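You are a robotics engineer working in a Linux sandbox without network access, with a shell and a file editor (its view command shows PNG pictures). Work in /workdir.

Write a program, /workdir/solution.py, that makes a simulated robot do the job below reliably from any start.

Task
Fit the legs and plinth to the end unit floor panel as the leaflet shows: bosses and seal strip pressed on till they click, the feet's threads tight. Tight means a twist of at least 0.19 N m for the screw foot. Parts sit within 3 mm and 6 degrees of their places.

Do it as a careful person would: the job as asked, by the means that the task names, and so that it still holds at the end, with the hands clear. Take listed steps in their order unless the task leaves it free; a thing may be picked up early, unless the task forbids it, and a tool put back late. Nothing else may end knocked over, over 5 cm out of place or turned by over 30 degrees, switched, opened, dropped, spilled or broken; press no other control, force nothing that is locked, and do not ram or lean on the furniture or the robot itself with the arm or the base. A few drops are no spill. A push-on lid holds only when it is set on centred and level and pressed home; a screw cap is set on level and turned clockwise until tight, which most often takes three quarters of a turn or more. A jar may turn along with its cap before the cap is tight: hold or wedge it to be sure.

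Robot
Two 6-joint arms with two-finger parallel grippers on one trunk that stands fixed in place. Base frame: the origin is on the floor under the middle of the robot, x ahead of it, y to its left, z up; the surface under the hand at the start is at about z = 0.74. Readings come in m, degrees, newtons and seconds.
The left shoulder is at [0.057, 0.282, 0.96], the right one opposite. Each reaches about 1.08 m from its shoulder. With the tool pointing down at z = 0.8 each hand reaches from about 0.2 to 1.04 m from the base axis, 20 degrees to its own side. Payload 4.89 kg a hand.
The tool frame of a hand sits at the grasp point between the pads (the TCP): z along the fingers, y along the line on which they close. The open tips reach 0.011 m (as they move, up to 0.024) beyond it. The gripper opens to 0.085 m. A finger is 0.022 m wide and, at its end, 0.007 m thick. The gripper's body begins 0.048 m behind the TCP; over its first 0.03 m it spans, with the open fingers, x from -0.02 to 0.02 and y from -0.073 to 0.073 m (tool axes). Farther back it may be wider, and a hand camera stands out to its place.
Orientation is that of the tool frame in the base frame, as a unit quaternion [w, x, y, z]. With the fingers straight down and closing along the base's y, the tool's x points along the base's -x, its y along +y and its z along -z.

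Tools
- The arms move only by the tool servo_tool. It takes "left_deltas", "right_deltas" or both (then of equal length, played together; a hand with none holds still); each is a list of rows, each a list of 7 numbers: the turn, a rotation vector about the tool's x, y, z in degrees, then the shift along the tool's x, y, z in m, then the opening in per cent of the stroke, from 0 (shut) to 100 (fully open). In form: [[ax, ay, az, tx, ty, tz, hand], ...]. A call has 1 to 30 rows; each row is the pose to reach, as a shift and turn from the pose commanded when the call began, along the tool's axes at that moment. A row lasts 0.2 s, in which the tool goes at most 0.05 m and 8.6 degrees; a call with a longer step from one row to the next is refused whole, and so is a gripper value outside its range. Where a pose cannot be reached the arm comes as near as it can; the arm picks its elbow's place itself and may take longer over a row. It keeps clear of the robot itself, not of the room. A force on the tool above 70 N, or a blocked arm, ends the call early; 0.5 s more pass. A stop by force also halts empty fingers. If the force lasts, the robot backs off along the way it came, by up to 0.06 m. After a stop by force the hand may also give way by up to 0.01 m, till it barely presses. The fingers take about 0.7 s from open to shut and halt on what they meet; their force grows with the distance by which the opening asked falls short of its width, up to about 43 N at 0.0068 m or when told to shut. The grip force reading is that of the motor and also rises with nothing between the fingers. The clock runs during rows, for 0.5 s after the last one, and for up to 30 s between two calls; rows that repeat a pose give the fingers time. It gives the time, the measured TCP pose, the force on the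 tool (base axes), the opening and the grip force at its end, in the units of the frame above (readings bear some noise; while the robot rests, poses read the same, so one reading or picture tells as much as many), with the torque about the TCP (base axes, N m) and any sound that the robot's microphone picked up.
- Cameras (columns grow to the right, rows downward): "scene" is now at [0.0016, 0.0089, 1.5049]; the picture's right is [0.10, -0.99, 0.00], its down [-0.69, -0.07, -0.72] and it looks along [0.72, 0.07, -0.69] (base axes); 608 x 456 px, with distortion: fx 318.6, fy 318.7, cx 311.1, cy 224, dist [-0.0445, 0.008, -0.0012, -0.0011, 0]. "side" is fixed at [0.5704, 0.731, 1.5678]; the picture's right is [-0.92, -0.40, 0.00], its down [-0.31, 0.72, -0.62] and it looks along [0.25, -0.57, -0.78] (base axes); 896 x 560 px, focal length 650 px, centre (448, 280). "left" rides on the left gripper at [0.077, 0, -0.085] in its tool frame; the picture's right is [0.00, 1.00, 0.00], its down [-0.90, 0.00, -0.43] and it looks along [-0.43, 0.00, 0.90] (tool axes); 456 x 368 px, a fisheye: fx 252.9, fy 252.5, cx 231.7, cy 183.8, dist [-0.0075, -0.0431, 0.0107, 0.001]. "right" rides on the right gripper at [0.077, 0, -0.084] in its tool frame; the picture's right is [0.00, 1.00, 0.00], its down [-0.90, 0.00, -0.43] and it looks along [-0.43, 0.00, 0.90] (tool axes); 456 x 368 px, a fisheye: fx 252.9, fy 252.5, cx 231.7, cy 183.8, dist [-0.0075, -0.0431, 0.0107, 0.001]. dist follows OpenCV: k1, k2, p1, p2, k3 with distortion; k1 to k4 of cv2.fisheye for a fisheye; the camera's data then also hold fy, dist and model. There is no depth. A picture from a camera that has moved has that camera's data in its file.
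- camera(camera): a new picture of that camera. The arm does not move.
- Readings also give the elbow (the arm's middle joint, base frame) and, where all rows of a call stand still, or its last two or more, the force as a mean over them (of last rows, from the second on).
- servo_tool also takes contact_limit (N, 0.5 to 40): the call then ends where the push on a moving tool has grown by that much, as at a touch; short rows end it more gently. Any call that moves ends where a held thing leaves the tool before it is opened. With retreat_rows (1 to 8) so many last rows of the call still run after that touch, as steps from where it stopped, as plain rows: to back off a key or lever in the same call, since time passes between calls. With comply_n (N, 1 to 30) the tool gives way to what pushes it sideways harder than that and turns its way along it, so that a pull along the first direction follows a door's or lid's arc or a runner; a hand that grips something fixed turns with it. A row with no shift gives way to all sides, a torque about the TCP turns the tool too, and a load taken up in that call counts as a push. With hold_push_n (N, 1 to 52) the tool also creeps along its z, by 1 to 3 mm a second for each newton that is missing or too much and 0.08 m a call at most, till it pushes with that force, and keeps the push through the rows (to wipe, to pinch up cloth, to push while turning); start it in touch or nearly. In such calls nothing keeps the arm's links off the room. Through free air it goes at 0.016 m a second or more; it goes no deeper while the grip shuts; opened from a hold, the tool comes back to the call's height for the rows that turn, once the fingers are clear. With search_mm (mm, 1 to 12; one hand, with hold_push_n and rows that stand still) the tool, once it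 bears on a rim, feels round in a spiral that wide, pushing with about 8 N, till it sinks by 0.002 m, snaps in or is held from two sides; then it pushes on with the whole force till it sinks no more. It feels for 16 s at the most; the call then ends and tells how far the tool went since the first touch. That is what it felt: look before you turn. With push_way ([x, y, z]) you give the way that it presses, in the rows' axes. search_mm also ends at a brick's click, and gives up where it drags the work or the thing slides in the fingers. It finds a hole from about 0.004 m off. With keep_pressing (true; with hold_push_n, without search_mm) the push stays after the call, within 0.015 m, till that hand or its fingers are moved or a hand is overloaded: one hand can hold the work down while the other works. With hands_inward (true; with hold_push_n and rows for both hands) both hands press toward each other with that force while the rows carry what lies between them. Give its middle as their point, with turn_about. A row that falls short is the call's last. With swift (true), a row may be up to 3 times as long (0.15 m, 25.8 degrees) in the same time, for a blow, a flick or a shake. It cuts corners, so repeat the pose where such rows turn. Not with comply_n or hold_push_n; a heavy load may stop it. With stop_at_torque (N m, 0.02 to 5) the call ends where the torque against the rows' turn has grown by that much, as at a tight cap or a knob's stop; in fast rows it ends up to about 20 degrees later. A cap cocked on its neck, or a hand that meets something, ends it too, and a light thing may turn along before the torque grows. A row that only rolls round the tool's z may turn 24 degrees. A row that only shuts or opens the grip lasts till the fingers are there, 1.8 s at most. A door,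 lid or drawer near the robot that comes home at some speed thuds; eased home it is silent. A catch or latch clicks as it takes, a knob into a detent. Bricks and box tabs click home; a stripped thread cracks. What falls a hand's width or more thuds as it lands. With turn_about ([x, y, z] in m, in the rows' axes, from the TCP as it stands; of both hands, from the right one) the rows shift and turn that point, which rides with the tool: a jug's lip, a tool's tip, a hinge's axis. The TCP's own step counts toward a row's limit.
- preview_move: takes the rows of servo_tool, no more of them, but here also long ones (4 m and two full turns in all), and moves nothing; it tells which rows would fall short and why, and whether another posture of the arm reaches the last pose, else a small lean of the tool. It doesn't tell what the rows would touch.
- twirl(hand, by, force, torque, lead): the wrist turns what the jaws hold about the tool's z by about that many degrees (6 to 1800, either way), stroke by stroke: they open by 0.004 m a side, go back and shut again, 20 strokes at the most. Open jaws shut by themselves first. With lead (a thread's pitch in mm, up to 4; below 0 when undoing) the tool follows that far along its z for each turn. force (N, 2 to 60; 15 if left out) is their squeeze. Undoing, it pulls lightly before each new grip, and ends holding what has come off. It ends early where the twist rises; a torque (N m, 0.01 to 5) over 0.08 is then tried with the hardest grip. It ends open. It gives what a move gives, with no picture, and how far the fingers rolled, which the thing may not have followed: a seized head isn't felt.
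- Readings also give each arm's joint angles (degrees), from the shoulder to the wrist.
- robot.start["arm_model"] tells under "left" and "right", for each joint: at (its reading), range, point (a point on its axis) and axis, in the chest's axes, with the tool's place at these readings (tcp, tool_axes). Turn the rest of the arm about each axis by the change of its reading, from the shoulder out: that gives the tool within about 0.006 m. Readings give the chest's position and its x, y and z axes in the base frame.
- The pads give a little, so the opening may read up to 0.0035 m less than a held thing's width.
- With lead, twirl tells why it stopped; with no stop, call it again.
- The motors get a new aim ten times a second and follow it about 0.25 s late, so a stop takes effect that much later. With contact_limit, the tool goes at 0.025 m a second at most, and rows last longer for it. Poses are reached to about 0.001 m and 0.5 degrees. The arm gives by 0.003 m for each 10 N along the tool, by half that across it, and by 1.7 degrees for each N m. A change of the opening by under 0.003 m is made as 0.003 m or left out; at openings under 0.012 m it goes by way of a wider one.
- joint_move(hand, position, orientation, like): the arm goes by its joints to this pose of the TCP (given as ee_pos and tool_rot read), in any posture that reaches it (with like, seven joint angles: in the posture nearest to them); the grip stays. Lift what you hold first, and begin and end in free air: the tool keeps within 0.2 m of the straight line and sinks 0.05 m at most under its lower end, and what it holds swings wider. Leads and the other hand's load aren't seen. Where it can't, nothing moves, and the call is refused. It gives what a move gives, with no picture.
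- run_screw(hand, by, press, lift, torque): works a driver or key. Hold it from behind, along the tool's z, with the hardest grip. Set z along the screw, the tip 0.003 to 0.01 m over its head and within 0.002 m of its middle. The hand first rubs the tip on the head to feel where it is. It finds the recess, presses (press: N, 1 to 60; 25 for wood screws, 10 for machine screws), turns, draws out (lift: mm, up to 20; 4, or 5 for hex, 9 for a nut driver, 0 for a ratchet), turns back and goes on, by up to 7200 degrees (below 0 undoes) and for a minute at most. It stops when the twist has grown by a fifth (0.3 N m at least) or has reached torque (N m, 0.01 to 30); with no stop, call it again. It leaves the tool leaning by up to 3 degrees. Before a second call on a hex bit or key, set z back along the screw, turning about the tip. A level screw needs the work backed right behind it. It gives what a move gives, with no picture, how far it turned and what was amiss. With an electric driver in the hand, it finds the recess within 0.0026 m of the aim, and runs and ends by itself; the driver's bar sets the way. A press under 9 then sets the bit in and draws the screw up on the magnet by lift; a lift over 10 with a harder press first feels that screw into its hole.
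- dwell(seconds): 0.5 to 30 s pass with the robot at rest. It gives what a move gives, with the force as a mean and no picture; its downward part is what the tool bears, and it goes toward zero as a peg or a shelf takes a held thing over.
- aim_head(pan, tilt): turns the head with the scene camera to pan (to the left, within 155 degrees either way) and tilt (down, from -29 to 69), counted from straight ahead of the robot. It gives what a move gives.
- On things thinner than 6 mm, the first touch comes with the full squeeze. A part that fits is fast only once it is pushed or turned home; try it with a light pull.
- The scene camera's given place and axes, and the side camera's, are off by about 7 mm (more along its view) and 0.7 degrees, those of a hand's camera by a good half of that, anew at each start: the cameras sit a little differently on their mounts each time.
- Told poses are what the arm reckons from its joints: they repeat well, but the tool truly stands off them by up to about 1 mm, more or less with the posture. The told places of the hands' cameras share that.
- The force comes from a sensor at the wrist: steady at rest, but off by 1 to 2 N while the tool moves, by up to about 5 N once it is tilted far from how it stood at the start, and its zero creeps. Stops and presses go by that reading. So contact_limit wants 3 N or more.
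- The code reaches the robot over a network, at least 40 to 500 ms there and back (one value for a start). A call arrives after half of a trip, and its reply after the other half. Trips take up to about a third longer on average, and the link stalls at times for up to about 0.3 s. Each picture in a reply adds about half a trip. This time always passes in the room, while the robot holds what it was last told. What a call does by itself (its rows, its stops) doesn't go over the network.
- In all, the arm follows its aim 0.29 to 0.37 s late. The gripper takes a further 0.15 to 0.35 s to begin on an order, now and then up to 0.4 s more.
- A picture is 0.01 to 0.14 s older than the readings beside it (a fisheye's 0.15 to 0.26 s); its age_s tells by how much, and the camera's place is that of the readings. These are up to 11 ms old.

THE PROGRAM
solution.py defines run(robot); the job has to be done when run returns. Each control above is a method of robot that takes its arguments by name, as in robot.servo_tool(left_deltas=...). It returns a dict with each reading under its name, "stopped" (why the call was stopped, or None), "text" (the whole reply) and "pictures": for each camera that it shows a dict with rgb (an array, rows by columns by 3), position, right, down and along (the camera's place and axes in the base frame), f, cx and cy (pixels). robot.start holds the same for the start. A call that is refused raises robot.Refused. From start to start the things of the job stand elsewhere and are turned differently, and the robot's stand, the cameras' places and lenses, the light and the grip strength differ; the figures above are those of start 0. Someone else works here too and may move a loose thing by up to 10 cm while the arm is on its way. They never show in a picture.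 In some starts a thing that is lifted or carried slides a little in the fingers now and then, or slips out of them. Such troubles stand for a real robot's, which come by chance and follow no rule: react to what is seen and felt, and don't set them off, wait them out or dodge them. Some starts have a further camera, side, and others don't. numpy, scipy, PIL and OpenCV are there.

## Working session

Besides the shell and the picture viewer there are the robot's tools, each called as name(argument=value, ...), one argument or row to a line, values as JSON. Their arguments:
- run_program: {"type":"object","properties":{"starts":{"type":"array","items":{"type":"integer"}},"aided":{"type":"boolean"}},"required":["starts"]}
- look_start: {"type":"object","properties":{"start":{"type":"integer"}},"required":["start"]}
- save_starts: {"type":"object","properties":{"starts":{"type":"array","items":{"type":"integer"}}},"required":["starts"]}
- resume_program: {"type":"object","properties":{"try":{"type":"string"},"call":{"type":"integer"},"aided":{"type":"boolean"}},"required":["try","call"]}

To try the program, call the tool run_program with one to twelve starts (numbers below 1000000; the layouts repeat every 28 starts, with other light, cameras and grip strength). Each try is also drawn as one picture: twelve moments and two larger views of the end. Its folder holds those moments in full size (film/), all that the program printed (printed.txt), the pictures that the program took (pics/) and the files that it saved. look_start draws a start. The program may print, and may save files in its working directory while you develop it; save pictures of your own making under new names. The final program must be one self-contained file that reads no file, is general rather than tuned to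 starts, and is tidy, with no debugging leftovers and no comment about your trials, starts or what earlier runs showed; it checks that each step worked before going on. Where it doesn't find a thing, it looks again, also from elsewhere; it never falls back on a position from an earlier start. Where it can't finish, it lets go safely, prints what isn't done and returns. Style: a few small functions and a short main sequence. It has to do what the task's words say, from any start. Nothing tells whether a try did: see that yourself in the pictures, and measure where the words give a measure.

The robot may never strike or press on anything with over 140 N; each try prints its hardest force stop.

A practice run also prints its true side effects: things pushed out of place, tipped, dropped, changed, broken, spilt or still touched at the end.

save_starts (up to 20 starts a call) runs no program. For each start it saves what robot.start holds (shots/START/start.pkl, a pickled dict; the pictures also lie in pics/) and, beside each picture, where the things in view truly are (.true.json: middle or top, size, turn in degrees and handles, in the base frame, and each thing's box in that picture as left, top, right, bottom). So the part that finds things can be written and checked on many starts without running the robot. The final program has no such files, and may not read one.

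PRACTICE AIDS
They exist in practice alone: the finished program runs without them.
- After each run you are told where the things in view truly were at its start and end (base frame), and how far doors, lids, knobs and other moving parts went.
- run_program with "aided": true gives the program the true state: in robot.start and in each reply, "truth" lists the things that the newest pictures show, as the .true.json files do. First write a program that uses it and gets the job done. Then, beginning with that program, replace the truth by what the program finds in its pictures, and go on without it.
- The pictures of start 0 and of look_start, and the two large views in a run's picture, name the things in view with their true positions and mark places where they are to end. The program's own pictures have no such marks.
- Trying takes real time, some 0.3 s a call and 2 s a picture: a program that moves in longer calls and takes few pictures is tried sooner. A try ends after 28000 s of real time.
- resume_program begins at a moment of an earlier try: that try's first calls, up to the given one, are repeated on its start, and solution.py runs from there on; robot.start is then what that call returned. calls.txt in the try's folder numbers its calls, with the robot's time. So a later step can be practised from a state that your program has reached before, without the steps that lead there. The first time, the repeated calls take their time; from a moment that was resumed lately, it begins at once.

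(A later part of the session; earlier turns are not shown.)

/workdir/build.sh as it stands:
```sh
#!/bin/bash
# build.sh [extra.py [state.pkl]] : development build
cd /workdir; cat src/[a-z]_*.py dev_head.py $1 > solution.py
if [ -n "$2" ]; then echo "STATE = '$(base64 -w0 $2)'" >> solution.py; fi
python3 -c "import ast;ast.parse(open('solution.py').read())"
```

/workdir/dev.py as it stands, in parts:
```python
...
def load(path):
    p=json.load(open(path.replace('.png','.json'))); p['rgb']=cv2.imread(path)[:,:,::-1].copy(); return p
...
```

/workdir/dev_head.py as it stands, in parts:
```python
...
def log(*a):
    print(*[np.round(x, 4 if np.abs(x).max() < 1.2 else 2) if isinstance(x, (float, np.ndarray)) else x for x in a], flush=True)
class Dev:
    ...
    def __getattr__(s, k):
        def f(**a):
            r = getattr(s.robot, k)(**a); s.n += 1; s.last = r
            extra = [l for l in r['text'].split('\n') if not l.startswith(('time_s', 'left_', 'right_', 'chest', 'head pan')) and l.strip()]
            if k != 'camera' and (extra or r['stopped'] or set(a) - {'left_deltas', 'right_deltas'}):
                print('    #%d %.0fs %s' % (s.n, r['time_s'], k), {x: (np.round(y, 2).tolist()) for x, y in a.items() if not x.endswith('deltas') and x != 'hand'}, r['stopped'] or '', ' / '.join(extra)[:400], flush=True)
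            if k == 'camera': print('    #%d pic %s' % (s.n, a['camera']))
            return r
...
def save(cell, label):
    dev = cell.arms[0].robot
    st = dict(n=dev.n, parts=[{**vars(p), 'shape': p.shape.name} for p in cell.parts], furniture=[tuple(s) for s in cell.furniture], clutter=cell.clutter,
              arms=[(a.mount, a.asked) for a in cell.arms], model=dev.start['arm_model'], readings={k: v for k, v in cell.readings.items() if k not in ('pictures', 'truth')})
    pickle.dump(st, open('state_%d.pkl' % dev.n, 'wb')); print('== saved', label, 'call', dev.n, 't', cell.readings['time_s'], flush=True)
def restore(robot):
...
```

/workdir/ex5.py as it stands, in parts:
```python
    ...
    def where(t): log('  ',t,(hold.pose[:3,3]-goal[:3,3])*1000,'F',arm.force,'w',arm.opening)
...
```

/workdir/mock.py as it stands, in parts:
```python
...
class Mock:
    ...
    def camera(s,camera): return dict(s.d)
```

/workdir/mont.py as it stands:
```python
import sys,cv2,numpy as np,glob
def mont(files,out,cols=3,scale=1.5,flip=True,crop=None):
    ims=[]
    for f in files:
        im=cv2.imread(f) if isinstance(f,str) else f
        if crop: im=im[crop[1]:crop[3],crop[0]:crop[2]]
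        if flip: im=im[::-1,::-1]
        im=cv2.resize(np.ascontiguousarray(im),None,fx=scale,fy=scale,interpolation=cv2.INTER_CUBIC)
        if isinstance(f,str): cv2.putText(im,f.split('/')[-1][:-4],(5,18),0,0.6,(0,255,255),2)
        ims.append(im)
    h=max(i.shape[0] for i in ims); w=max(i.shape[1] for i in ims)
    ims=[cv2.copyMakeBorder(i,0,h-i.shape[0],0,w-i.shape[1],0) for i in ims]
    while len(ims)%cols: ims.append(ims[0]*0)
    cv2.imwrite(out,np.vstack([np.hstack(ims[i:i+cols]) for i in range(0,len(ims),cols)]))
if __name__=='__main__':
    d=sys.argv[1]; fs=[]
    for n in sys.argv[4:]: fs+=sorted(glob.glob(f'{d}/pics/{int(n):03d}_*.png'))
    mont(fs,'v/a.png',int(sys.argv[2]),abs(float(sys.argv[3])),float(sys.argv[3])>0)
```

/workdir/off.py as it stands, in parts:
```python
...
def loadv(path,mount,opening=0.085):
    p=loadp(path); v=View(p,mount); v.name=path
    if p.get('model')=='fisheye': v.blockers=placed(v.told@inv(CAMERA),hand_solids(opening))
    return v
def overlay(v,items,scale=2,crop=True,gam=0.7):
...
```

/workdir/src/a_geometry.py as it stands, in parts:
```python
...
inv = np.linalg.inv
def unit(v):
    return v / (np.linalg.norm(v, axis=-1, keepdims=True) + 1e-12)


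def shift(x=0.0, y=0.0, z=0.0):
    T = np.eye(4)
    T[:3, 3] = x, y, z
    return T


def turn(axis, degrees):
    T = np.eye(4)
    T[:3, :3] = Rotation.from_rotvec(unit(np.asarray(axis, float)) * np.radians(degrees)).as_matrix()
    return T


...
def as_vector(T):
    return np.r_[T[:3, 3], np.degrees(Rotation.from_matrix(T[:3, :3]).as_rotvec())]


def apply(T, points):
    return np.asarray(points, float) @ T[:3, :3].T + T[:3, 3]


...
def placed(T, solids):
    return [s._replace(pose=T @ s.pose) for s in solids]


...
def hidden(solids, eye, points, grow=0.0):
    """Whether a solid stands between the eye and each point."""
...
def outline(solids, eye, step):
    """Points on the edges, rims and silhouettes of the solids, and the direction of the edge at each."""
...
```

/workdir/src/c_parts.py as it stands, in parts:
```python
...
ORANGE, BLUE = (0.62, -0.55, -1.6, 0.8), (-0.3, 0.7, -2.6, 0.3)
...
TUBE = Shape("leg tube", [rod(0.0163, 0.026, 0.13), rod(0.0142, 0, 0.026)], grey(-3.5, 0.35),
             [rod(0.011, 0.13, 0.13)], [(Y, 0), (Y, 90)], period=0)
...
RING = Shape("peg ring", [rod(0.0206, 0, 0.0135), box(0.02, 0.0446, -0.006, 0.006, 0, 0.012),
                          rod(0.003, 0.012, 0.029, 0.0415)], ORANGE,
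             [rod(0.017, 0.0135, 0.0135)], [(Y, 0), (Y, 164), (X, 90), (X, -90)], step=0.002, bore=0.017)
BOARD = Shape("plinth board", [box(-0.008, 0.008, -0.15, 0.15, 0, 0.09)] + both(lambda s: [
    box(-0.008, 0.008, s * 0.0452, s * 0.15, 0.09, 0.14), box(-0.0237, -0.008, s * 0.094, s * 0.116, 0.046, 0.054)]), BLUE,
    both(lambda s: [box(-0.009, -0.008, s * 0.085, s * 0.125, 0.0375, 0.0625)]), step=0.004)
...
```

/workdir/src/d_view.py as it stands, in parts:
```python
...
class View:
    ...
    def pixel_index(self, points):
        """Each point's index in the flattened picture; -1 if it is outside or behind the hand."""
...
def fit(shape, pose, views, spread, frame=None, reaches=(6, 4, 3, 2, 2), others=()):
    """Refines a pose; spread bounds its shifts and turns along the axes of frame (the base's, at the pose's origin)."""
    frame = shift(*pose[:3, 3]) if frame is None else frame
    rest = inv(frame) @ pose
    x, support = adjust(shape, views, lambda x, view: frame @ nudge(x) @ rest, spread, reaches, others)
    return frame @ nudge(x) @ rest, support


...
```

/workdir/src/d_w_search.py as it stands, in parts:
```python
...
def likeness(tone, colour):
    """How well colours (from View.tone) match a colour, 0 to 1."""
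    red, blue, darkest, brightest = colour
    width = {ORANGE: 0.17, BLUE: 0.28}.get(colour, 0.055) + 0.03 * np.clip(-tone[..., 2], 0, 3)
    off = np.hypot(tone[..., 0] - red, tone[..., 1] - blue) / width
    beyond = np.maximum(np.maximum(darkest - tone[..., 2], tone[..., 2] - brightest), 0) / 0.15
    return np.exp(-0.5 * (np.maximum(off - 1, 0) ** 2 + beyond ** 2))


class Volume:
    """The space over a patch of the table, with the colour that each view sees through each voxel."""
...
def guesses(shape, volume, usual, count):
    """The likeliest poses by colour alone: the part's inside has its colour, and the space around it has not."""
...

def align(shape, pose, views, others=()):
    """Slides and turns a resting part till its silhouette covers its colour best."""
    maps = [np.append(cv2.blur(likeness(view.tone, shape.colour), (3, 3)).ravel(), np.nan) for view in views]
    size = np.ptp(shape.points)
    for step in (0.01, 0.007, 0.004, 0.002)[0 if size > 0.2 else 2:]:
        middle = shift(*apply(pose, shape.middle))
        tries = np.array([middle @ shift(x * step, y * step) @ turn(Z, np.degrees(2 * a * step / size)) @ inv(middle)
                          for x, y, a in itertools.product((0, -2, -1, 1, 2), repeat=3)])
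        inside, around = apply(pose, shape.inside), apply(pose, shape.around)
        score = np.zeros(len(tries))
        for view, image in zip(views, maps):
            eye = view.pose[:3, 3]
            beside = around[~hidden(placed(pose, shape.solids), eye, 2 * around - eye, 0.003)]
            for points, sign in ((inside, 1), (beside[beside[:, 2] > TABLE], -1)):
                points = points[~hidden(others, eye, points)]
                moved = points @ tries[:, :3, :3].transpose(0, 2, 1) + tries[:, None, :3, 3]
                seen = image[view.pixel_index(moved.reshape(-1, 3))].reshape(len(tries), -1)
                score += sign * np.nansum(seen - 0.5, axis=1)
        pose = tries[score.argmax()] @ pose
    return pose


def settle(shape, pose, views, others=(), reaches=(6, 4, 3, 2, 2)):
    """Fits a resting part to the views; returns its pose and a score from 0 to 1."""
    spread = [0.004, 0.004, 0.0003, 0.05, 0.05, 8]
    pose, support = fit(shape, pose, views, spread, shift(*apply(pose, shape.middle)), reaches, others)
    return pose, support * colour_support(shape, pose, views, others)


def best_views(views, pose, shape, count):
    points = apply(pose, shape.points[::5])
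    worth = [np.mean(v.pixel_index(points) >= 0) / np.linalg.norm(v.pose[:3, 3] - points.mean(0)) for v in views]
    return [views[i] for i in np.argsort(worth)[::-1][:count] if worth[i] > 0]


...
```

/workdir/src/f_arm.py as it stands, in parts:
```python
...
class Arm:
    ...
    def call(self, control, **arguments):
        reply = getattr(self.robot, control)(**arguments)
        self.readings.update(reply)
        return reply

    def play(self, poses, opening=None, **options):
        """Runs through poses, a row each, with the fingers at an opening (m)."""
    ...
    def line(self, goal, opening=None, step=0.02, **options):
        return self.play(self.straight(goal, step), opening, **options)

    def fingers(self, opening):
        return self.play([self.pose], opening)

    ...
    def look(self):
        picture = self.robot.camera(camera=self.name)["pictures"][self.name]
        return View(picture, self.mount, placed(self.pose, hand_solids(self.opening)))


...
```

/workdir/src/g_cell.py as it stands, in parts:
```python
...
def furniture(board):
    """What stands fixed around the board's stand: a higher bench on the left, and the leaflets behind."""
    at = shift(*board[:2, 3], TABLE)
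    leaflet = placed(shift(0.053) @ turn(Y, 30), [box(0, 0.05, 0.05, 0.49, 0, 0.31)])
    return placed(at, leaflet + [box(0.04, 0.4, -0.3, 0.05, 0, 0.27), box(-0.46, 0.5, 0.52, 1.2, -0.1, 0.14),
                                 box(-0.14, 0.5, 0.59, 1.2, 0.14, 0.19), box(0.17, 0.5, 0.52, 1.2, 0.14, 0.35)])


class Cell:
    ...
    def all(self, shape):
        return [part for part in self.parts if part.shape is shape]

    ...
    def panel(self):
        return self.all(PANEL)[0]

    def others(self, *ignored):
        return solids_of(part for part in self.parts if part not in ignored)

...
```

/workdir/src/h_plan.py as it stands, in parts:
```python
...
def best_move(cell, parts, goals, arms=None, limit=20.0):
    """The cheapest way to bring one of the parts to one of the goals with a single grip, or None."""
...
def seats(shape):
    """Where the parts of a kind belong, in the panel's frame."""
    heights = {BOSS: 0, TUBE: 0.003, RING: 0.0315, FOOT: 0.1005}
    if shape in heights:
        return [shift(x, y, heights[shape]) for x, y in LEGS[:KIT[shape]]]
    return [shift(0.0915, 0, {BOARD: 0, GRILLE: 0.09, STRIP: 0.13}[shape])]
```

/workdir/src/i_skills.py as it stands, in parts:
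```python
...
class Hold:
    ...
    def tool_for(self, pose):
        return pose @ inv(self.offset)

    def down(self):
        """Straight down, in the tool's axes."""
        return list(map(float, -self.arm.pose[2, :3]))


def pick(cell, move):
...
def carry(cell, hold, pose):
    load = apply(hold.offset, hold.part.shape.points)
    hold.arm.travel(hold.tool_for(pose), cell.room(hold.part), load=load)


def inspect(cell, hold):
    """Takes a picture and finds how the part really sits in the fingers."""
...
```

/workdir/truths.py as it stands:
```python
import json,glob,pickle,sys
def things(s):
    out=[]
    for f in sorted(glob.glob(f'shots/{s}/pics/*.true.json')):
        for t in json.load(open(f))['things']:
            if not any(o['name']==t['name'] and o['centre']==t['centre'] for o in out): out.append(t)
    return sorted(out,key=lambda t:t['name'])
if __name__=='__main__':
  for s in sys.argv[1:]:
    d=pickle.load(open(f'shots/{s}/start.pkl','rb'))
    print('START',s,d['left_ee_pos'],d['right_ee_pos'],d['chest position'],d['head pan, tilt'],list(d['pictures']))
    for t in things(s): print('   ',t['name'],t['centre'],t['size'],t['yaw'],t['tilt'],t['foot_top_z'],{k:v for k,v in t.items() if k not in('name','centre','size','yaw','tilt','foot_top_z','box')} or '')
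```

```bash
cd /workdir && sed -i "s/if not l.startswith(('time_s', 'left_', 'right_', 'chest', 'head pan')) and l.strip()\]/if not l.startswith(('time_s', 'left_', 'right_', 'chest', 'head pan', 'stopped')) and 'joints allow' not in l and l.strip()]/; s/r\['stopped'\] or '', /(r['stopped'] or '').replace('the force on the tool changed by as much as was asked; the commanded pose now lies on the row'+chr(39)+'s line, as far along as the tool got', 'TOUCH'), /" dev_head.py; ls runs/007_start2; sed -E "s/(left|right) joints allow a turn about the tool's z of: \[[^]]*\]//; s/the force on the tool changed.*got//" runs/007_start2/printed.txt | grep -vE "servo_tool \{\} +$| pic " | cut -c1-330 | head -100
```

```text
calls.txt
film
film.png
pics
printed.txt
solution.py
state_142.pkl
state_27.pkl
state_84.pkl
== saved survey call 27 t 56.4
[('panel', np.float64(0.49)), ('board', np.float64(0.4)), (' foot', np.float64(0.79)), (' boss', np.float64(0.76)), (' tube', np.float64(0.74)), (' tube', np.float64(0.74)), (' boss', np.float64(0.73)), (' foot', np.float64(0.73)), (' tube', np.float64(0.7)), (' tube', np.float64(0.7)), (' boss', np.float64(0.7)), (' foot', np.f
pick leg boss left score 0.5545 moved [ 0.0171  0.0585 -0.0978] at [0.9366 0.1836 0.7577]
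    #32 91s servo_tool {'contact_limit': 8}  
  width 0.042 off [ 0.1201 -0.2623  0.503 ] [-0.4 -0.9  0.8]
  lifted 0.042 [-0.2 -0.8 -0.2]
  held 0.6365 [-0.4413  0.0647  0.3875 -0.074  -0.2816  0.0102]
  panel 0.8836 [ 0.6757 -0.3421 -0.003   0.003   0.0014 -0.0903]
   above [ 0.15  1.05 14.05] F [ 0.  -0.3  0.5] w 0.042
    #38 102s servo_tool {'contact_limit': 6} stopped in row 2 (left hand): 
   touch [ 0.48   -0.089   1.1762] F [-0.6  0.1  1.7] w 0.042
    #39 105s servo_tool {'hold_push_n': 30, 'push_way': [0.34, -0.0, 0.94]}   / heard: snap
   push [0.3005 0.0241 0.1194] F [-7.2  7.1 30.6] w 0.042
  after 0.6774 [ 0.0741 -0.0251  0.1362  0.2524  0.1152 -0.0001]
pick leg boss left score 0.6956 moved [-0.0434 -0.3717 -0.0334] at [0.9363 0.2673 0.7577]
    #46 119s servo_tool {'contact_limit': 8}  
  width 0.042 off [ 0.3754  0.1476 -0.3588] [-0.1  0.   0.4]
  lifted 0.042 [-0.1 -0.1 -0.6]
  held 0.6824 [-0.4988  0.0054  0.1165 -0.0346 -1.1876 -0.0001]
  panel 0.8628 [ 0.2914 -0.4154  0.1505  0.0022 -0.0116 -0.1575]
   above [-0.11 -0.07 14.9 ] F [-0.1 -0.1 -0.2] w 0.042
    #52 131s servo_tool {'contact_limit': 6} stopped in row 2 (left hand): 
   touch [ 0.99 -0.17  1.6 ] F [-0.7  0.3  1. ] w 0.042
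    #53 133s servo_tool {'hold_push_n': 30, 'push_way': [-0.01, 0.0, 1.0]}   / heard: snap
   push [ 0.6125 -0.0981  0.2074] F [-7.2  5.3 30.4] w 0.042
  after 0.7318 [-0.5179  0.4138  0.6867 -0.0432 -0.4674  0.0002]
pick leg boss left score 0.7354 moved [-0.2193  0.5062 -0.0272] at [0.8542 0.1837 0.7578]
    #60 146s servo_tool {'contact_limit': 8}  
  width 0.042 off [ 0.2538 -0.0977  0.1747] [0.1 0.  0.2]
  lifted 0.042 [ 0.  -0.2 -0.5]
  held 0.6995 [-0.28  0.03 -0.05 -0.11 -1.28 -0.  ]
  panel 0.8931 [ 0.1339  0.4229  0.0947 -0.0055 -0.0025 -0.0486]
   above [-0.54  0.48 13.49] F [0.1 0.  0.1] w 0.042
    #66 156s servo_tool {'contact_limit': 6} stopped in row 2 (left hand): 
   touch [ 0.94 -0.74  1.69] F [-0.2  0.2  1.6] w 0.042
    #67 158s servo_tool {'hold_push_n': 30, 'push_way': [-0.01, -0.0, 1.0]}   / heard: snap
   push [ 0.7698 -0.4919 -0.3097] F [-10.    4.2  30.4] w 0.042
  after 0.7849 [ 0.3593  0.2788  0.121  -0.1093 -0.3439  0.    ]
pick leg boss left score 0.7143 moved [-0.1875 -0.4352  0.0067] at [0.8541 0.2672 0.7577]
    #74 170s servo_tool {'contact_limit': 8}  
  width 0.0403 off [-0.1109  0.0662  0.2275] [0.2 0.  0.4]
  lifted 0.0403 [ 0.2  0.  -0.4]
  held 0.7158 [ 0.0006  0.2718  0.4854 -0.1907 -1.0188  0.0013]
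  panel 0.5348 [ 0.3154  0.3363 -0.003  -0.0039 -0.     -0.2261]
   above [ 0.28  0.35 13.66] F [0.3 0.  0.1] w 0.0403
    #80 183s servo_tool {'contact_limit': 6} stopped in row 2 (left hand): 
   touch [ 0.35 -0.41  1.26] F [0.3 0.2 1. ] w 0.0403
    #81 185s servo_tool {'hold_push_n': 30, 'push_way': [-0.01, 0.0, 1.0]}   / heard: snap
   push [ 0.4459 -0.5188 -0.1354] F [-9.1  1.9 29.7] w 0.0403
  after 0.7153 [ 0.7179  0.2791  0.5132 -0.2187 -0.3455  0.0002]
== saved leg boss call 84 t 189.2
pick leg tube right score 0.767 moved [ 0.7196 -0.0817 -0.0523] at [0.6316 0.2213 0.7399]
    #89 205s servo_tool {'contact_limit': 8}  
  width 0.0329 off [ 0.2096 -0.3158 -0.0946] [0.6 0.4 0.7]
  lifted 0.0329 [ 0.6  0.1 -1.3]
  held 0.8464 [-0.85 -0.1   1.86 -0.25 -0.14  0.  ]
  panel 0.959 [ 1.1386  0.64   -0.29   -0.0031  0.0022 -0.0048]
   above [-0.26 -0.19 31.48] F [-0.2  0.   0.2] w 0.0329
    #95 219s servo_tool {'contact_limit': 6} stopped in row 3 (right hand): 
   touch [ 0.2399 -0.3895  0.8825] F [-0.2  0.3  0.4] w 0.0329
    #96 221s servo_tool {'hold_push_n': 15, 'push_way': [0.0, 0.01, 1.0]}  
   push [ 0.6887 -0.1564  0.6846] F [-1.8 -0.1 14.3] w 0.0329
  after 0.8148 [ 0.2955  0.0791 -0.1622 -0.2133  0.5423  0.0001]
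pick leg tube right score 0.7143 moved [-0.136   0.6441 -0.0282] at [0.745  0.1308 0.7399]
    #103 234s servo_tool {'contact_limit': 8}  
  width 0.0329 off [-0.0577 -0.2525  0.1057] [ 0.1 -0.2  0.7]
  lifted 0.0329 [ 0.1 -0.1 -0.5]
  held 0.8339 [-1.34  0.38  2.12 -0.   -0.03  0.  ]
  panel 0.6264 [ 0.7239  0.8267 -0.1141 -0.0071 -0.0023  0.0077]
   above [ 0.29  1.   30.9 ] F [-0.1 -0.3  0.2] w 0.0329
    #109 245s servo_tool {'contact_limit': 6} stopped in row 3 (right hand): 
   touch [-0.082   0.7405  0.5018] F [1.2 0.9 0.9] w 0.0329
    #110 248s servo_tool {'hold_push_n': 15, 'push_way': [-0.0, -0.0, 1.0]}  
   push [0.0524 0.5919 0.2995] F [-0.1  0.3 13.5] w 0.0329
  after 0.8569 [-0.596   0.2804 -0.2327 -0.2528  0.5559  0.0001]
pick leg tube left score 0.7098 moved [-0.0809 -0.2458  0.0315] at [0.7556 0.3218 0.7401]
    #118 264s servo_tool {'contact_limit': 8}  
  width 0.0329 off [-0.1137  0.2964 -0.1769] [0.3 0.1 0.4]
  lifted 0.0329 [ 0.5  0.  -1.2]
  held 0.8099 [-0.47  0.5   1.23  0.48  0.14  0.  ]
  panel 0.9719 [ 0.0084  0.5629  0.0517 -0.0057  0.0015 -0.1773]
   above [ 0.07 -0.1  30.8 ] F [ 0.3  0.1 -0.5] w 0.0329
    #124 278s servo_tool {'contact_limit': 6} stopped in row 3 (left hand): 
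   touch [ 0.43 -0.    1.3 ] F [0.2 0.1 0.9] w 0.0329
    #125 280s servo_tool {'hold_push_n': 15, 'push_way': [0.01, -0.0, 1.0]}  
   push [ 0.98 -0.23  1.2 ] F [-1.   0.6 14.5] w 0.0329
  after 0.8238 [-0.31  0.83  1.72  0.15  0.73 -0.  ]
pick leg tube left score 0.7731 moved [-0.2752 -1.0171 -0.0001] at [0.8867 0.3294 0.74  ]
    #132 294s servo_tool {'contact_limit': 8}  
  width 0.0329 off [-0.452  -0.4059  0.7266] [ 0.  -0.2  0.5]
  lifted 0.0329 [ 0.4 -0.2 -0.8]
  held 0.8187 [-0.9109  0.0467  0.9512  0.1255  0.2966  0.0009]
  panel 0.6092 [-0.1008  0.3992  0.1232 -0.0075  0.0012 -0.1543]
   above [-1.02  0.58 30.68] F [ 0.1 -0.1 -0.1] w 0.0329
    #138 308s servo_tool {'contact_limit': 6} stopped in row 3 (left hand): 
   touch [ 0.56 -0.45  1.78] F [0.3 0.2 1. ] w 0.0329
    #139 310s servo_tool {'hold_push_n': 15, 'push_way': [0.01, -0.0, 1.0]}  
   push [ 1.48 -0.57  1.59] F [-0.9  1.2 15.4] w 0.0329
  after 0.8297 [-0.928   0.278   0.9233  0.1872  0.9453 -0.0001]
== saved leg tube call 142 t 313.8
```

View /workdir/runs/007_start2/film.png

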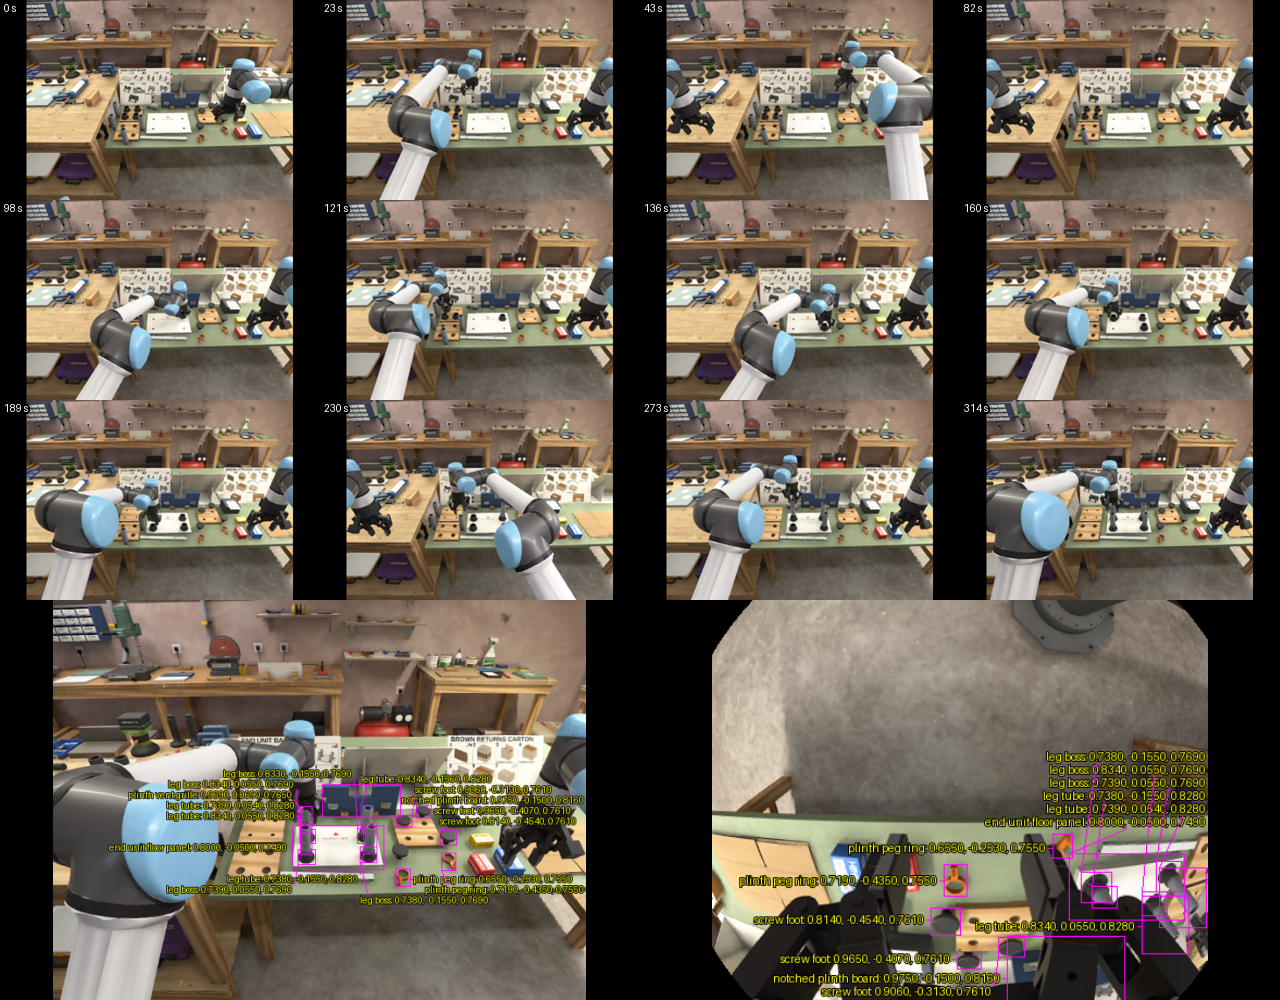

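```bash
cd /workdir && export OMP_NUM_THREADS=1 && grep -o "('seal\|('strip.*" runs/007_start2/printed.txt | head -2; cat > t_b.py <<'E'
from off import *
import pickle
np.set_printoptions(suppress=True,precision=3)
d='runs/007_start2'; st=pickle.load(open(d+'/state_27.pkl','rb'))
V=[loadv(f,m[0]) for h,m in zip(('left','right'),st['arms']) for f in sorted(glob.glob(d+f'/pics/*_{h}.png'))[1:7]]
B=[p['pose'] for p in st['parts'] if 'board' in p['shape']][0]; print(as_vector(B))
vol=Volume(V,(0.595,-0.55),(1.03,0.39))
for g in guesses(BOARD,vol,True,2):
    vs=best_views(vol.views,g,BOARD,4); a=align(BOARD,g,vs); b,s=settle(BOARD,a,vs)
    print(as_vector(g),as_vector(a),as_vector(b),s)
T=shift(.983,-.15,.746); vs=best_views(V,T,BOARD,4); print(as_vector(align(BOARD,T,vs)),settle(BOARD,T,vs)[1])
mont([overlay(v,[(BOARD,B)],1,False) for v in vs]+[(255*np.dstack([likeness(v.tone,BLUE)]*3)).astype(np.uint8) for v in vs],'v/a.png',4,1.1)
E
python3 t_b.py
```

```text
('strip', np.float64(0.79)), ('rille', np.float64(0.68))] /workdir/runs/007_start2 True
[ 0.988 -0.149  0.745  0.014 -0.043 -2.2  ]
[   1.005   -0.145    0.746   -0.      -0.    -170.   ] [  0.99   -0.158   0.746   0.      0.    179.687] [   0.984   -0.149    0.746    0.05     0.002 -179.971] 0.5234435386592441
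[ 0.995 -0.15   0.746  0.     0.     0.   ] [ 0.995 -0.145  0.746  0.     0.     0.   ] [ 0.994 -0.149  0.746 -0.002 -0.005  0.036] 0.33346631427159307
[   1.005   -0.27     0.746   -0.      -0.    -170.   ] [   1.007   -0.27     0.746   -0.      -0.    -168.09 ] [   1.007   -0.271    0.746    0.003   -0.    -168.996] 0.25135561024157904
[  0.995  -0.275   0.746   0.      0.    165.   ] [  0.994  -0.299   0.746   0.      0.    179.897] [  0.993  -0.299   0.746  -0.002  -0.005 179.911] 0.21479373022918902
[ 0.993 -0.145  0.746  0.     0.    -2.674] 0.5693104989495186
```

View /workdir/v/a.png

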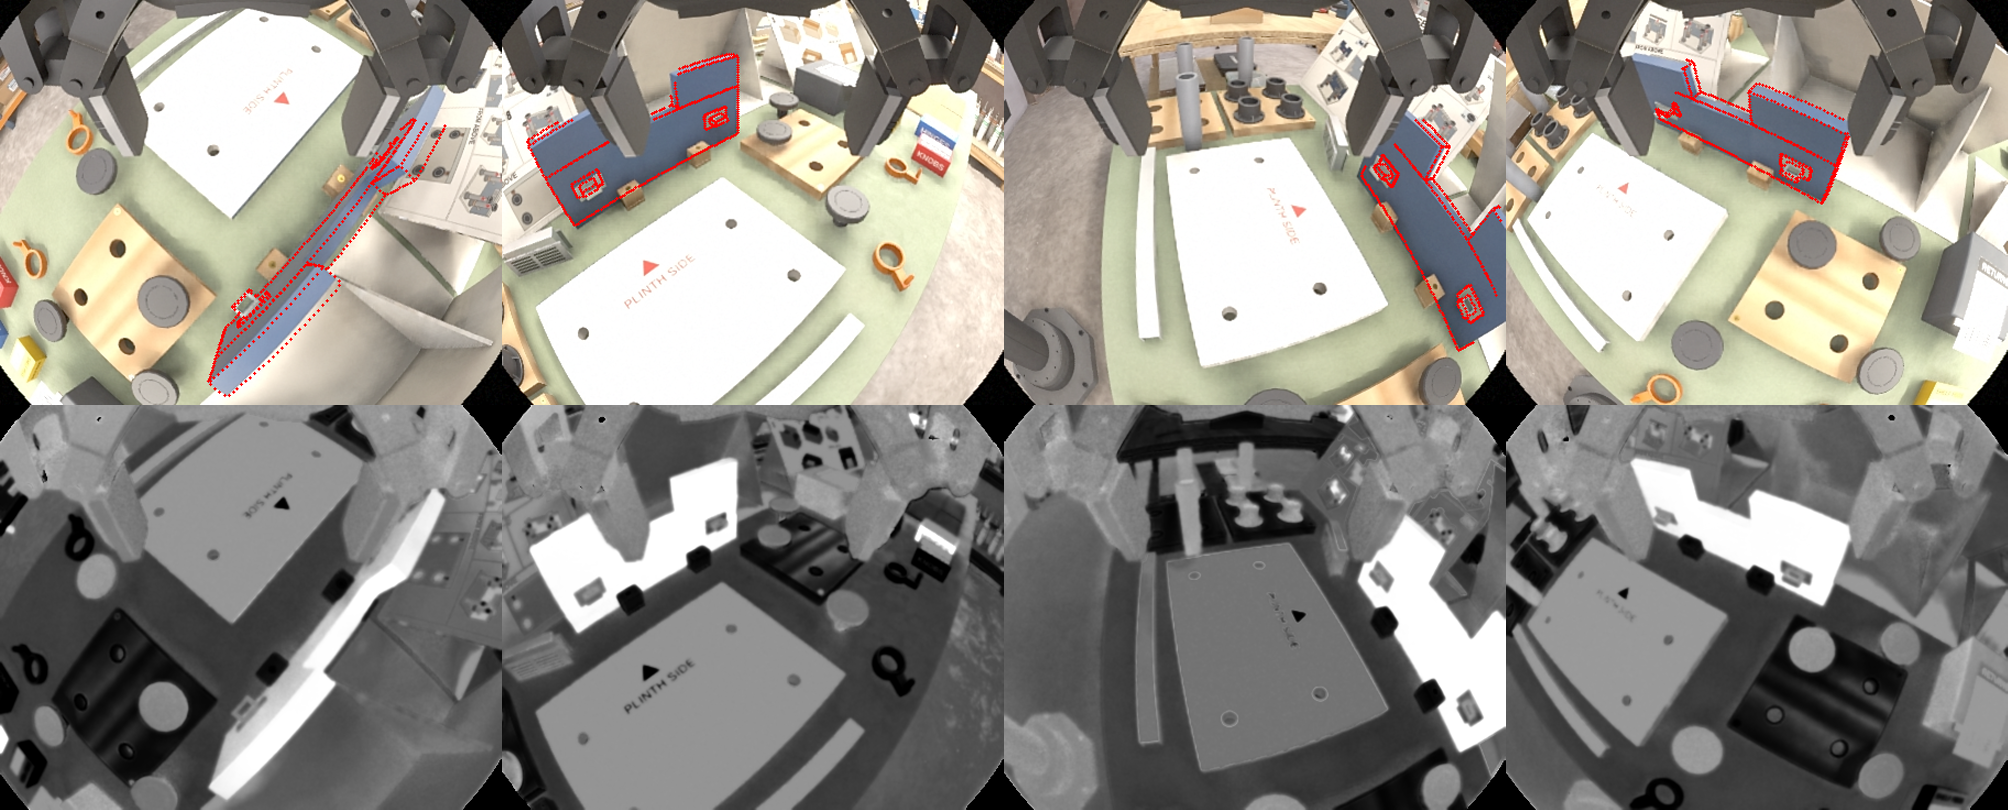

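```bash
cd /workdir && export OMP_NUM_THREADS=1 && python3 - <<'E'
p='src/d_w_search.py'; s=open(p).read()
a=s.index("def align("); b=s.index("def settle(")
s=s[:a]+'''def silhouette(shape, pose, eye, others):
    """Points on a part's silhouette as seen from the eye, and the way out of it at each."""
    solids = placed(pose, shape.solids)
    points, along = outline(solids, eye, 2 * shape.step)
    out = unit(np.cross(points - eye, along))
    a, b = (hidden(solids, eye, 2 * (points + side * out) - eye) for side in (0.0005, -0.0005))
    keep = (a != b) & ~hidden(others, eye, points)
    return points[keep], out[keep] * np.where(a[keep], -1, 1)[:, None]


def align(shape, pose, views, others=()):
    """Slides and turns a resting part till its silhouette bounds its colour best."""
    maps = [np.append(cv2.blur(likeness(view.tone, shape.colour), (3, 3)).ravel(), np.nan) for view in views]
    size = np.ptp(shape.points)
    for step in (0.01, 0.006, 0.003, 0.0015)[0 if size > 0.2 else 2:]:
        middle = shift(*apply(pose, shape.middle))
        tries = np.array([middle @ shift(x * step, y * step) @ turn(Z, np.degrees(2 * a * step / size)) @ inv(middle)
                          for x, y, a in itertools.product((0, -2, -1, 1, 2), repeat=3)])
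        score = np.zeros(len(tries))
        for view, image in zip(views, maps):
            points, out = silhouette(shape, pose, view.pose[:3, 3], others)
            pairs = np.vstack([points - 0.7 * step * out, points + 0.7 * step * out])
            moved = pairs @ tries[:, :3, :3].transpose(0, 2, 1) + tries[:, None, :3, 3]
            seen = image[view.pixel_index(moved.reshape(-1, 3))].reshape(len(tries), 2, len(points))
            score += np.nansum(seen[:, 0] - seen[:, 1], axis=1)
        pose = tries[score.argmax()] @ pose
    return pose


'''+s[b:]
s=s.replace("BLUE: 0.28","BLUE: 0.2")
open(p,'w').write(s)
E
python3 t_b.py;  python3 t_survey.py runs/006_start{1,7} > /tmp/a.txt & python3 t_survey.py runs/006_start{15,23} | grep -E "panel|board|ring|grille|runs|strip"; wait; cat /tmp/a.txt | grep -E "panel|board|ring|grille|runs|strip"
```

```text
[ 0.988 -0.149  0.745  0.014 -0.043 -2.2  ]
[  0.99   -0.145   0.746   0.      0.    180.   ] [   0.983   -0.148    0.746   -0.      -0.    -179.427] [   0.983   -0.149    0.746    0.056    0.005 -179.932] 0.4446919824842524
[ 0.995 -0.15   0.746  0.     0.     0.   ] [ 0.982 -0.149  0.746  0.     0.     0.   ] [ 0.983 -0.149  0.746  0.005 -0.037  0.112] 0.48635154439557254
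[ 0.99  -0.105  0.746  0.     0.     5.   ] [ 0.983 -0.146  0.746  0.     0.    -0.348] [ 0.983 -0.149  0.746  0.011 -0.061  0.131] 0.4814843493725915
[   0.995   -0.115    0.746   -0.      -0.    -175.   ] [   0.983   -0.149    0.746   -0.      -0.    -179.202] [   0.983   -0.149    0.746    0.057    0.005 -179.926] 0.4456940302971193
[ 0.983 -0.148  0.746  0.     0.     0.573] 0.4863405159473047
runs/006_start15
   floor panel 0.57 e0.7 y0 
   plinth board 0.64 e0.8 y-0 
   seal strip 0.79 (0.656,-0.014) 
   vent grille  MISSING
   peg ring 0.64 e0.9 y1 | 0.55 e0.7 y-0 
runs/006_start23
   floor panel 0.45 e0.3 y0 
   plinth board 0.60 e0.3 y0 
   seal strip 0.80 (0.644,0.046) 
   vent grille 0.71 e0.4 y-0 
   peg ring 0.61 e0.5 y-0 | 0.54 e0.2 y0 
runs/006_start1
   floor panel 0.45 e0.4 y-0 
   plinth board 0.61 e1.8 y0 
   seal strip 0.77 (0.631,-0.014) 
   vent grille 0.68 e1.0 y0 
   peg ring 0.68 e0.8 y1 | 0.62 e1.7 y0 
runs/006_start7
   floor panel 0.64 e1.4 y-0 
   plinth board 0.65 e1.4 y-0 
   seal strip 0.86 (0.631,-0.096) 
   vent grille  MISSING
   peg ring 0.66 e0.6 y-1 | 0.61 e0.3 y1 
```

```bash
cd /workdir && export OMP_NUM_THREADS=1 && sed -i 's/TUBE: 0.003, RING: 0.0315, FOOT: 0.1005/TUBE: 0.005, RING: 0.032, FOOT: 0.1025/' src/h_plan.py && cat > ex6.py <<'E'
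def mm(T): return as_vector(T)*[1e3,1e3,1e3,1,1,1]
def ring(cell, seat):
    shape=RING
    tube=min(cell.all(TUBE),key=lambda t:np.linalg.norm((t.pose-cell.panel.pose@seat)[:2,3]))
    loose=[p for p in cell.all(shape) if not p.fitted]
    move=best_move(cell,loose,[shift(z=0.08)@cell.panel.pose@seat])
    hold=pick(cell,move); arm=hold.arm
    carry(cell,hold,shift(z=0.103+0.012)@cell.panel.pose@seat)
    view=inspect(cell,hold)
    P,s=fit(TUBE,tube.pose,[view],[.002,.002,.0005,.7,.7,.01],others=cell.others(tube))
    log('  tube',s,mm(inv(tube.pose)@P))
    top=shift(*apply(P,[0,0,.13]))@shift(*-cell.panel.pose[:3,3])@cell.panel.pose
    arm.line(hold.tool_for(shift(z=0.003)@top))
    def where(t): log('  ',t,(hold.pose[:3,3]-top[:3,3])*1000,'F',arm.force,'w',arm.opening)
    where('above')
    arm.line(hold.tool_for(shift(z=-0.06)@top),contact_limit=5); where('touch')
    if hold.pose[2,3]-top[2,3]>-0.004:
        arm.play([arm.pose]*3,hold_push_n=8,search_mm=3,push_way=hold.down()); where('search')
    arm.look()
    hold.part.pose=cell.panel.pose@seat; hold.part.fitted=True
    arm.fingers(0.05); arm.line(shift(z=0.07)@arm.pose)
    v=arm.look(); p,s=fit(shape,hold.part.pose,[v],[.001,.001,.003,1,1,8],others=cell.others(hold.part)); log('  after',s,mm(inv(hold.part.pose)@p))
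def run(robot):
    cell,resumed=restore(robot)
    for t in cell.all(TUBE): t.pose=shift(z=0.002)@t.pose
    cell.all(BOARD)[0].pose=shift(.983,-.1495,.746); cell.furniture=furniture(cell.all(BOARD)[0].pose)
    for s in seats(RING): ring(cell,s)
    save(cell,'rings')
    move=best_move(cell,cell.all(BOARD),[cell.panel.pose@seats(BOARD)[0]]); log(move.cost,move.arm.name,mm(move.grip.pose))
    hold=pick(cell,move); arm=hold.arm
    inspect(cell,hold); arm.robot.camera(camera='side'); log(arm.call('dwell',seconds=2)['text'])
    inspect(cell,hold)
    save(cell,'board up')
E
./build.sh ex6.py runs/007_start2/state_142.pkl
```

```text
(no output)
```

resume_program(
  try="007_start2",
  call=142,
)

```text
start 2: the program ran to its end; ended at 404 s after 40 calls; force stops 0; side effects: unit plinth is still touched; picture: runs/008_start2/film.png
truly, at the start (base frame, m): end unit floor panel middle [0.8, -0.05, 0.749], turned -90.0 degrees; leg tube middle [0.756, 0.322, 0.805], turned 170.0 degrees; leg tube middle [0.887, 0.33, 0.805], turned -22.0 degrees; leg tube middle [0.631, 0.221, 0.805], turned 46.0 degrees; leg tube middle [0.745, 0.13, 0.805], turned -175.0 degrees; plinth peg ring middle [0.655, -0.253, 0.755], turned 61.0 degrees; plinth peg ring middle [0.719, -0.435, 0.755], turned 92.0 degrees; notched plinth board middle [0.975, -0.15, 0.816], turned -90.0 degrees; plinth vent grille middle [0.969, 0.069, 0.765], turned -110.0 degrees; leg boss middle [0.854, 0.267, 0.768], turned -90.0 degrees; screw foot middle [0.965, -0.407, 0.761], turned 86.0 degrees; leg boss middle [0.854, 0.183, 0.768], turned -90.0 degrees; screw foot middle [0.814, -0.454, 0.761], turned -128.0 degrees; leg boss middle [0.936, 0.267, 0.768],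 turned -90.0 degrees; screw foot middle [0.906, -0.313, 0.761], turned -90.0 degrees; leg boss middle [0.936, 0.183, 0.768], turned -90.0 degrees
truly, at the end (base frame, m): end unit floor panel middle [0.8, -0.05, 0.749], turned -90.0 degrees; leg tube middle [0.834, 0.055, 0.828], turned 80.0 degrees; leg tube middle [0.739, 0.054, 0.828], turned -127.0 degrees; leg tube middle [0.833, -0.155, 0.828], turned 16.0 degrees; leg tube middle [0.738, -0.155, 0.828], turned 171.0 degrees; plinth peg ring middle [0.847, 0.054, 0.806], turned -98.0 degrees; plinth peg ring middle [0.846, -0.157, 0.806], turned -95.0 degrees; notched plinth board middle [0.977, -0.15, 0.844], turned -90.0 degrees; plinth vent grille middle [0.969, 0.069, 0.765], turned -110.0 degrees; leg boss middle [0.739, 0.055, 0.769], turned -150.0 degrees; screw foot middle [0.965, -0.407, 0.761], turned 86.0 degrees; leg boss middle [0.834, 0.055, 0.769], turned -105.0 degrees; screw foot middle [0.814, -0.454, 0.761], turned -128.0 degrees; leg boss middle [0.738, -0.155, 0.769], turned -120.0 degrees; screw foot middle [0.906, -0.313, 0.761], turned -90.0 degrees; leg boss middle [0.833, -0.155, 0.769], turned -120.0 degrees
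-0.1  0.4]
  lifted 0.0415 [-0.2  0.3 -0.2]
    #151 pic right
  held 0.6769 [-2.28  0.04  1.78 -0.65  1.43  0.14]
  tube 0.8699 [ 1.46  0.8   0.18 -0.24  0.83  0.  ]
   above [-0.04  0.1   2.96] F [ 0.7  0.1 -0.1] w 0.0415
    #153 346s servo_tool {'contact_limit': 5}  
   touch [  0.42  -0.23 -60.01] F [ 0.4  0.3 -0.4] w 0.0415
    #154 pic right
    #157 pic right
  after 0.7206 [ 1.46  0.47  3.18 -0.03 -0.02  0.  ]
    #159 pic right
pick peg ring right score 0.5466 moved [-2.03 -1.35 -0.06] at [ 0.7316 -0.4348  0.7397]
    #161 362s servo_tool {'contact_limit': 8}  
  width 0.0401 off [-0.1446  0.0922  0.1559] [0.  0.1 1. ]
  lifted 0.0401 [-0.1  0.1 -0.6]
    #166 pic right
  held 0.7156 [-1.01  0.06  1.55 -0.14 -0.83  0.24]
  tube 0.9081 [ 0.8745 -0.0224 -0.0009 -0.1516  0.3488  0.0001]
   above [ 0.24 -0.19  4.03] F [0.1 0.2 0.2] w 0.0401
    #168 380s servo_tool {'contact_limit': 5}  
   touch [  0.43  -0.45 -60.97] F [0.2 0.3 0.3] w 0.0401
    #169 pic right
    #172 pic right
  after 0.695 [-0.4247 -0.3347 -1.1628  0.0384 -0.175   0.0019]
== saved rings call 172 t 384.0
0.677 right [ -1.71   0.   116.7    0.   160.     0.  ]
    #174 pic right
pick plinth board right score 0.5498 moved [ 1.92  0.35 -0.67] at [ 0.9849 -0.1491  0.7453]
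    #176 391s servo_tool {'contact_limit': 8}  
  width 0.0605 off [-1.08 -0.18 -5.22] [ 0.1 -0.2 -1.2]
  lifted 0.0605 [ 0.4 -0.1 -5.5]
    #179 pic right
  held 0.6871 [-0.598   0.1652  0.1703 -0.0168  0.265   0.0246]
    #180 pic side
    #181 403s dwell {'seconds': 2}  
time_s: 403.4
left_ee_pos: [0.4487, 0.4187, 1.0501]
left_tool_rot: [0.001, -0.003, 1.0, -0.001]
left_contact_force: [0.1, 0.3, 0.0]
left_mean force: [0.12, 0.3, 0.0]
left_torque: [-0.06, 0.02, -0.01]
left_gripper_width: 0.0504
left_gripper_force: 0.0
left_joint angles: [-20.1, -16.5, 0.0, 117.6, 101.2, 89.9, -19.6]
left_elbow: [-0.0509, 0.3722, 1.3679]
right_ee_pos: [0.9835, -0.149, 0.8953]
right_tool_rot: [0.176, -0.003, 0.984, 0.0]
right_contact_force: [0.6, -0.1, -5.2]
right_mean force: [0.51, -0.02, -5.54]
right_torque: [0.06, 0.07, 0.0]
right_gripper_width: 0.0605
right_gripper_force: 0.1
right_joint angles: [9.1, 66.0, 0.0, 30.5, 116.6, 93.1, 8.2]
right_elbow: [0.4419, -0.351, 1.1328]
chest position: [0.0002, -0.0002, 0.9599]
chest axes: [[1.0, 0.0, -0.0001], [0.0, 1.0, 0.0], [0.0001, 0.0, 1.0]]
head pan, tilt: [-1.1, 34.5]
    #182 pic right
  held 0.6744 [ 0.0312  0.0667 -0.2021  0.0151  0.0174  0.0042]
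== saved board up call 182 t 403.4
```

```bash
cd /workdir && head -12 runs/008_start2/printed.txt; ls runs/008_start2/pics | grep png | tr '\n' ' '; python3 - <<'E'
from mont import mont
import glob
fs=[f for f in sorted(glob.glob('/workdir/runs/008_start2/pics/*_right.png'))][-10:]
mont(fs,'v/a.png',4,1.1)
E
```

```text
    #145 pic right
pick peg ring right score 0.683 moved [-2.02  0.44 -0.09] at [ 0.6654 -0.2585  0.7395]
    #147 329s servo_tool {'contact_limit': 8}  
  width 0.0415 off [ 0.5464 -0.1845 -0.0175] [ 0.1 -0.1  0.4]
  lifted 0.0415 [-0.2  0.3 -0.2]
    #151 pic right
  held 0.6769 [-2.28  0.04  1.78 -0.65  1.43  0.14]
  tube 0.8699 [ 1.46  0.8   0.18 -0.24  0.83  0.  ]
   above [-0.04  0.1   2.96] F [ 0.7  0.1 -0.1] w 0.0415
    #153 346s servo_tool {'contact_limit': 5}  
   touch [  0.42  -0.23 -60.01] F [ 0.4  0.3 -0.4] w 0.0415
    #154 pic right
174_left.png 178_right.png 184_right.png 188_right.png 191_right.png 193_right.png 201_right.png 204_right.png 208_right.png 210_right.png 215_right.png 216_side.png 219_right.png 
```

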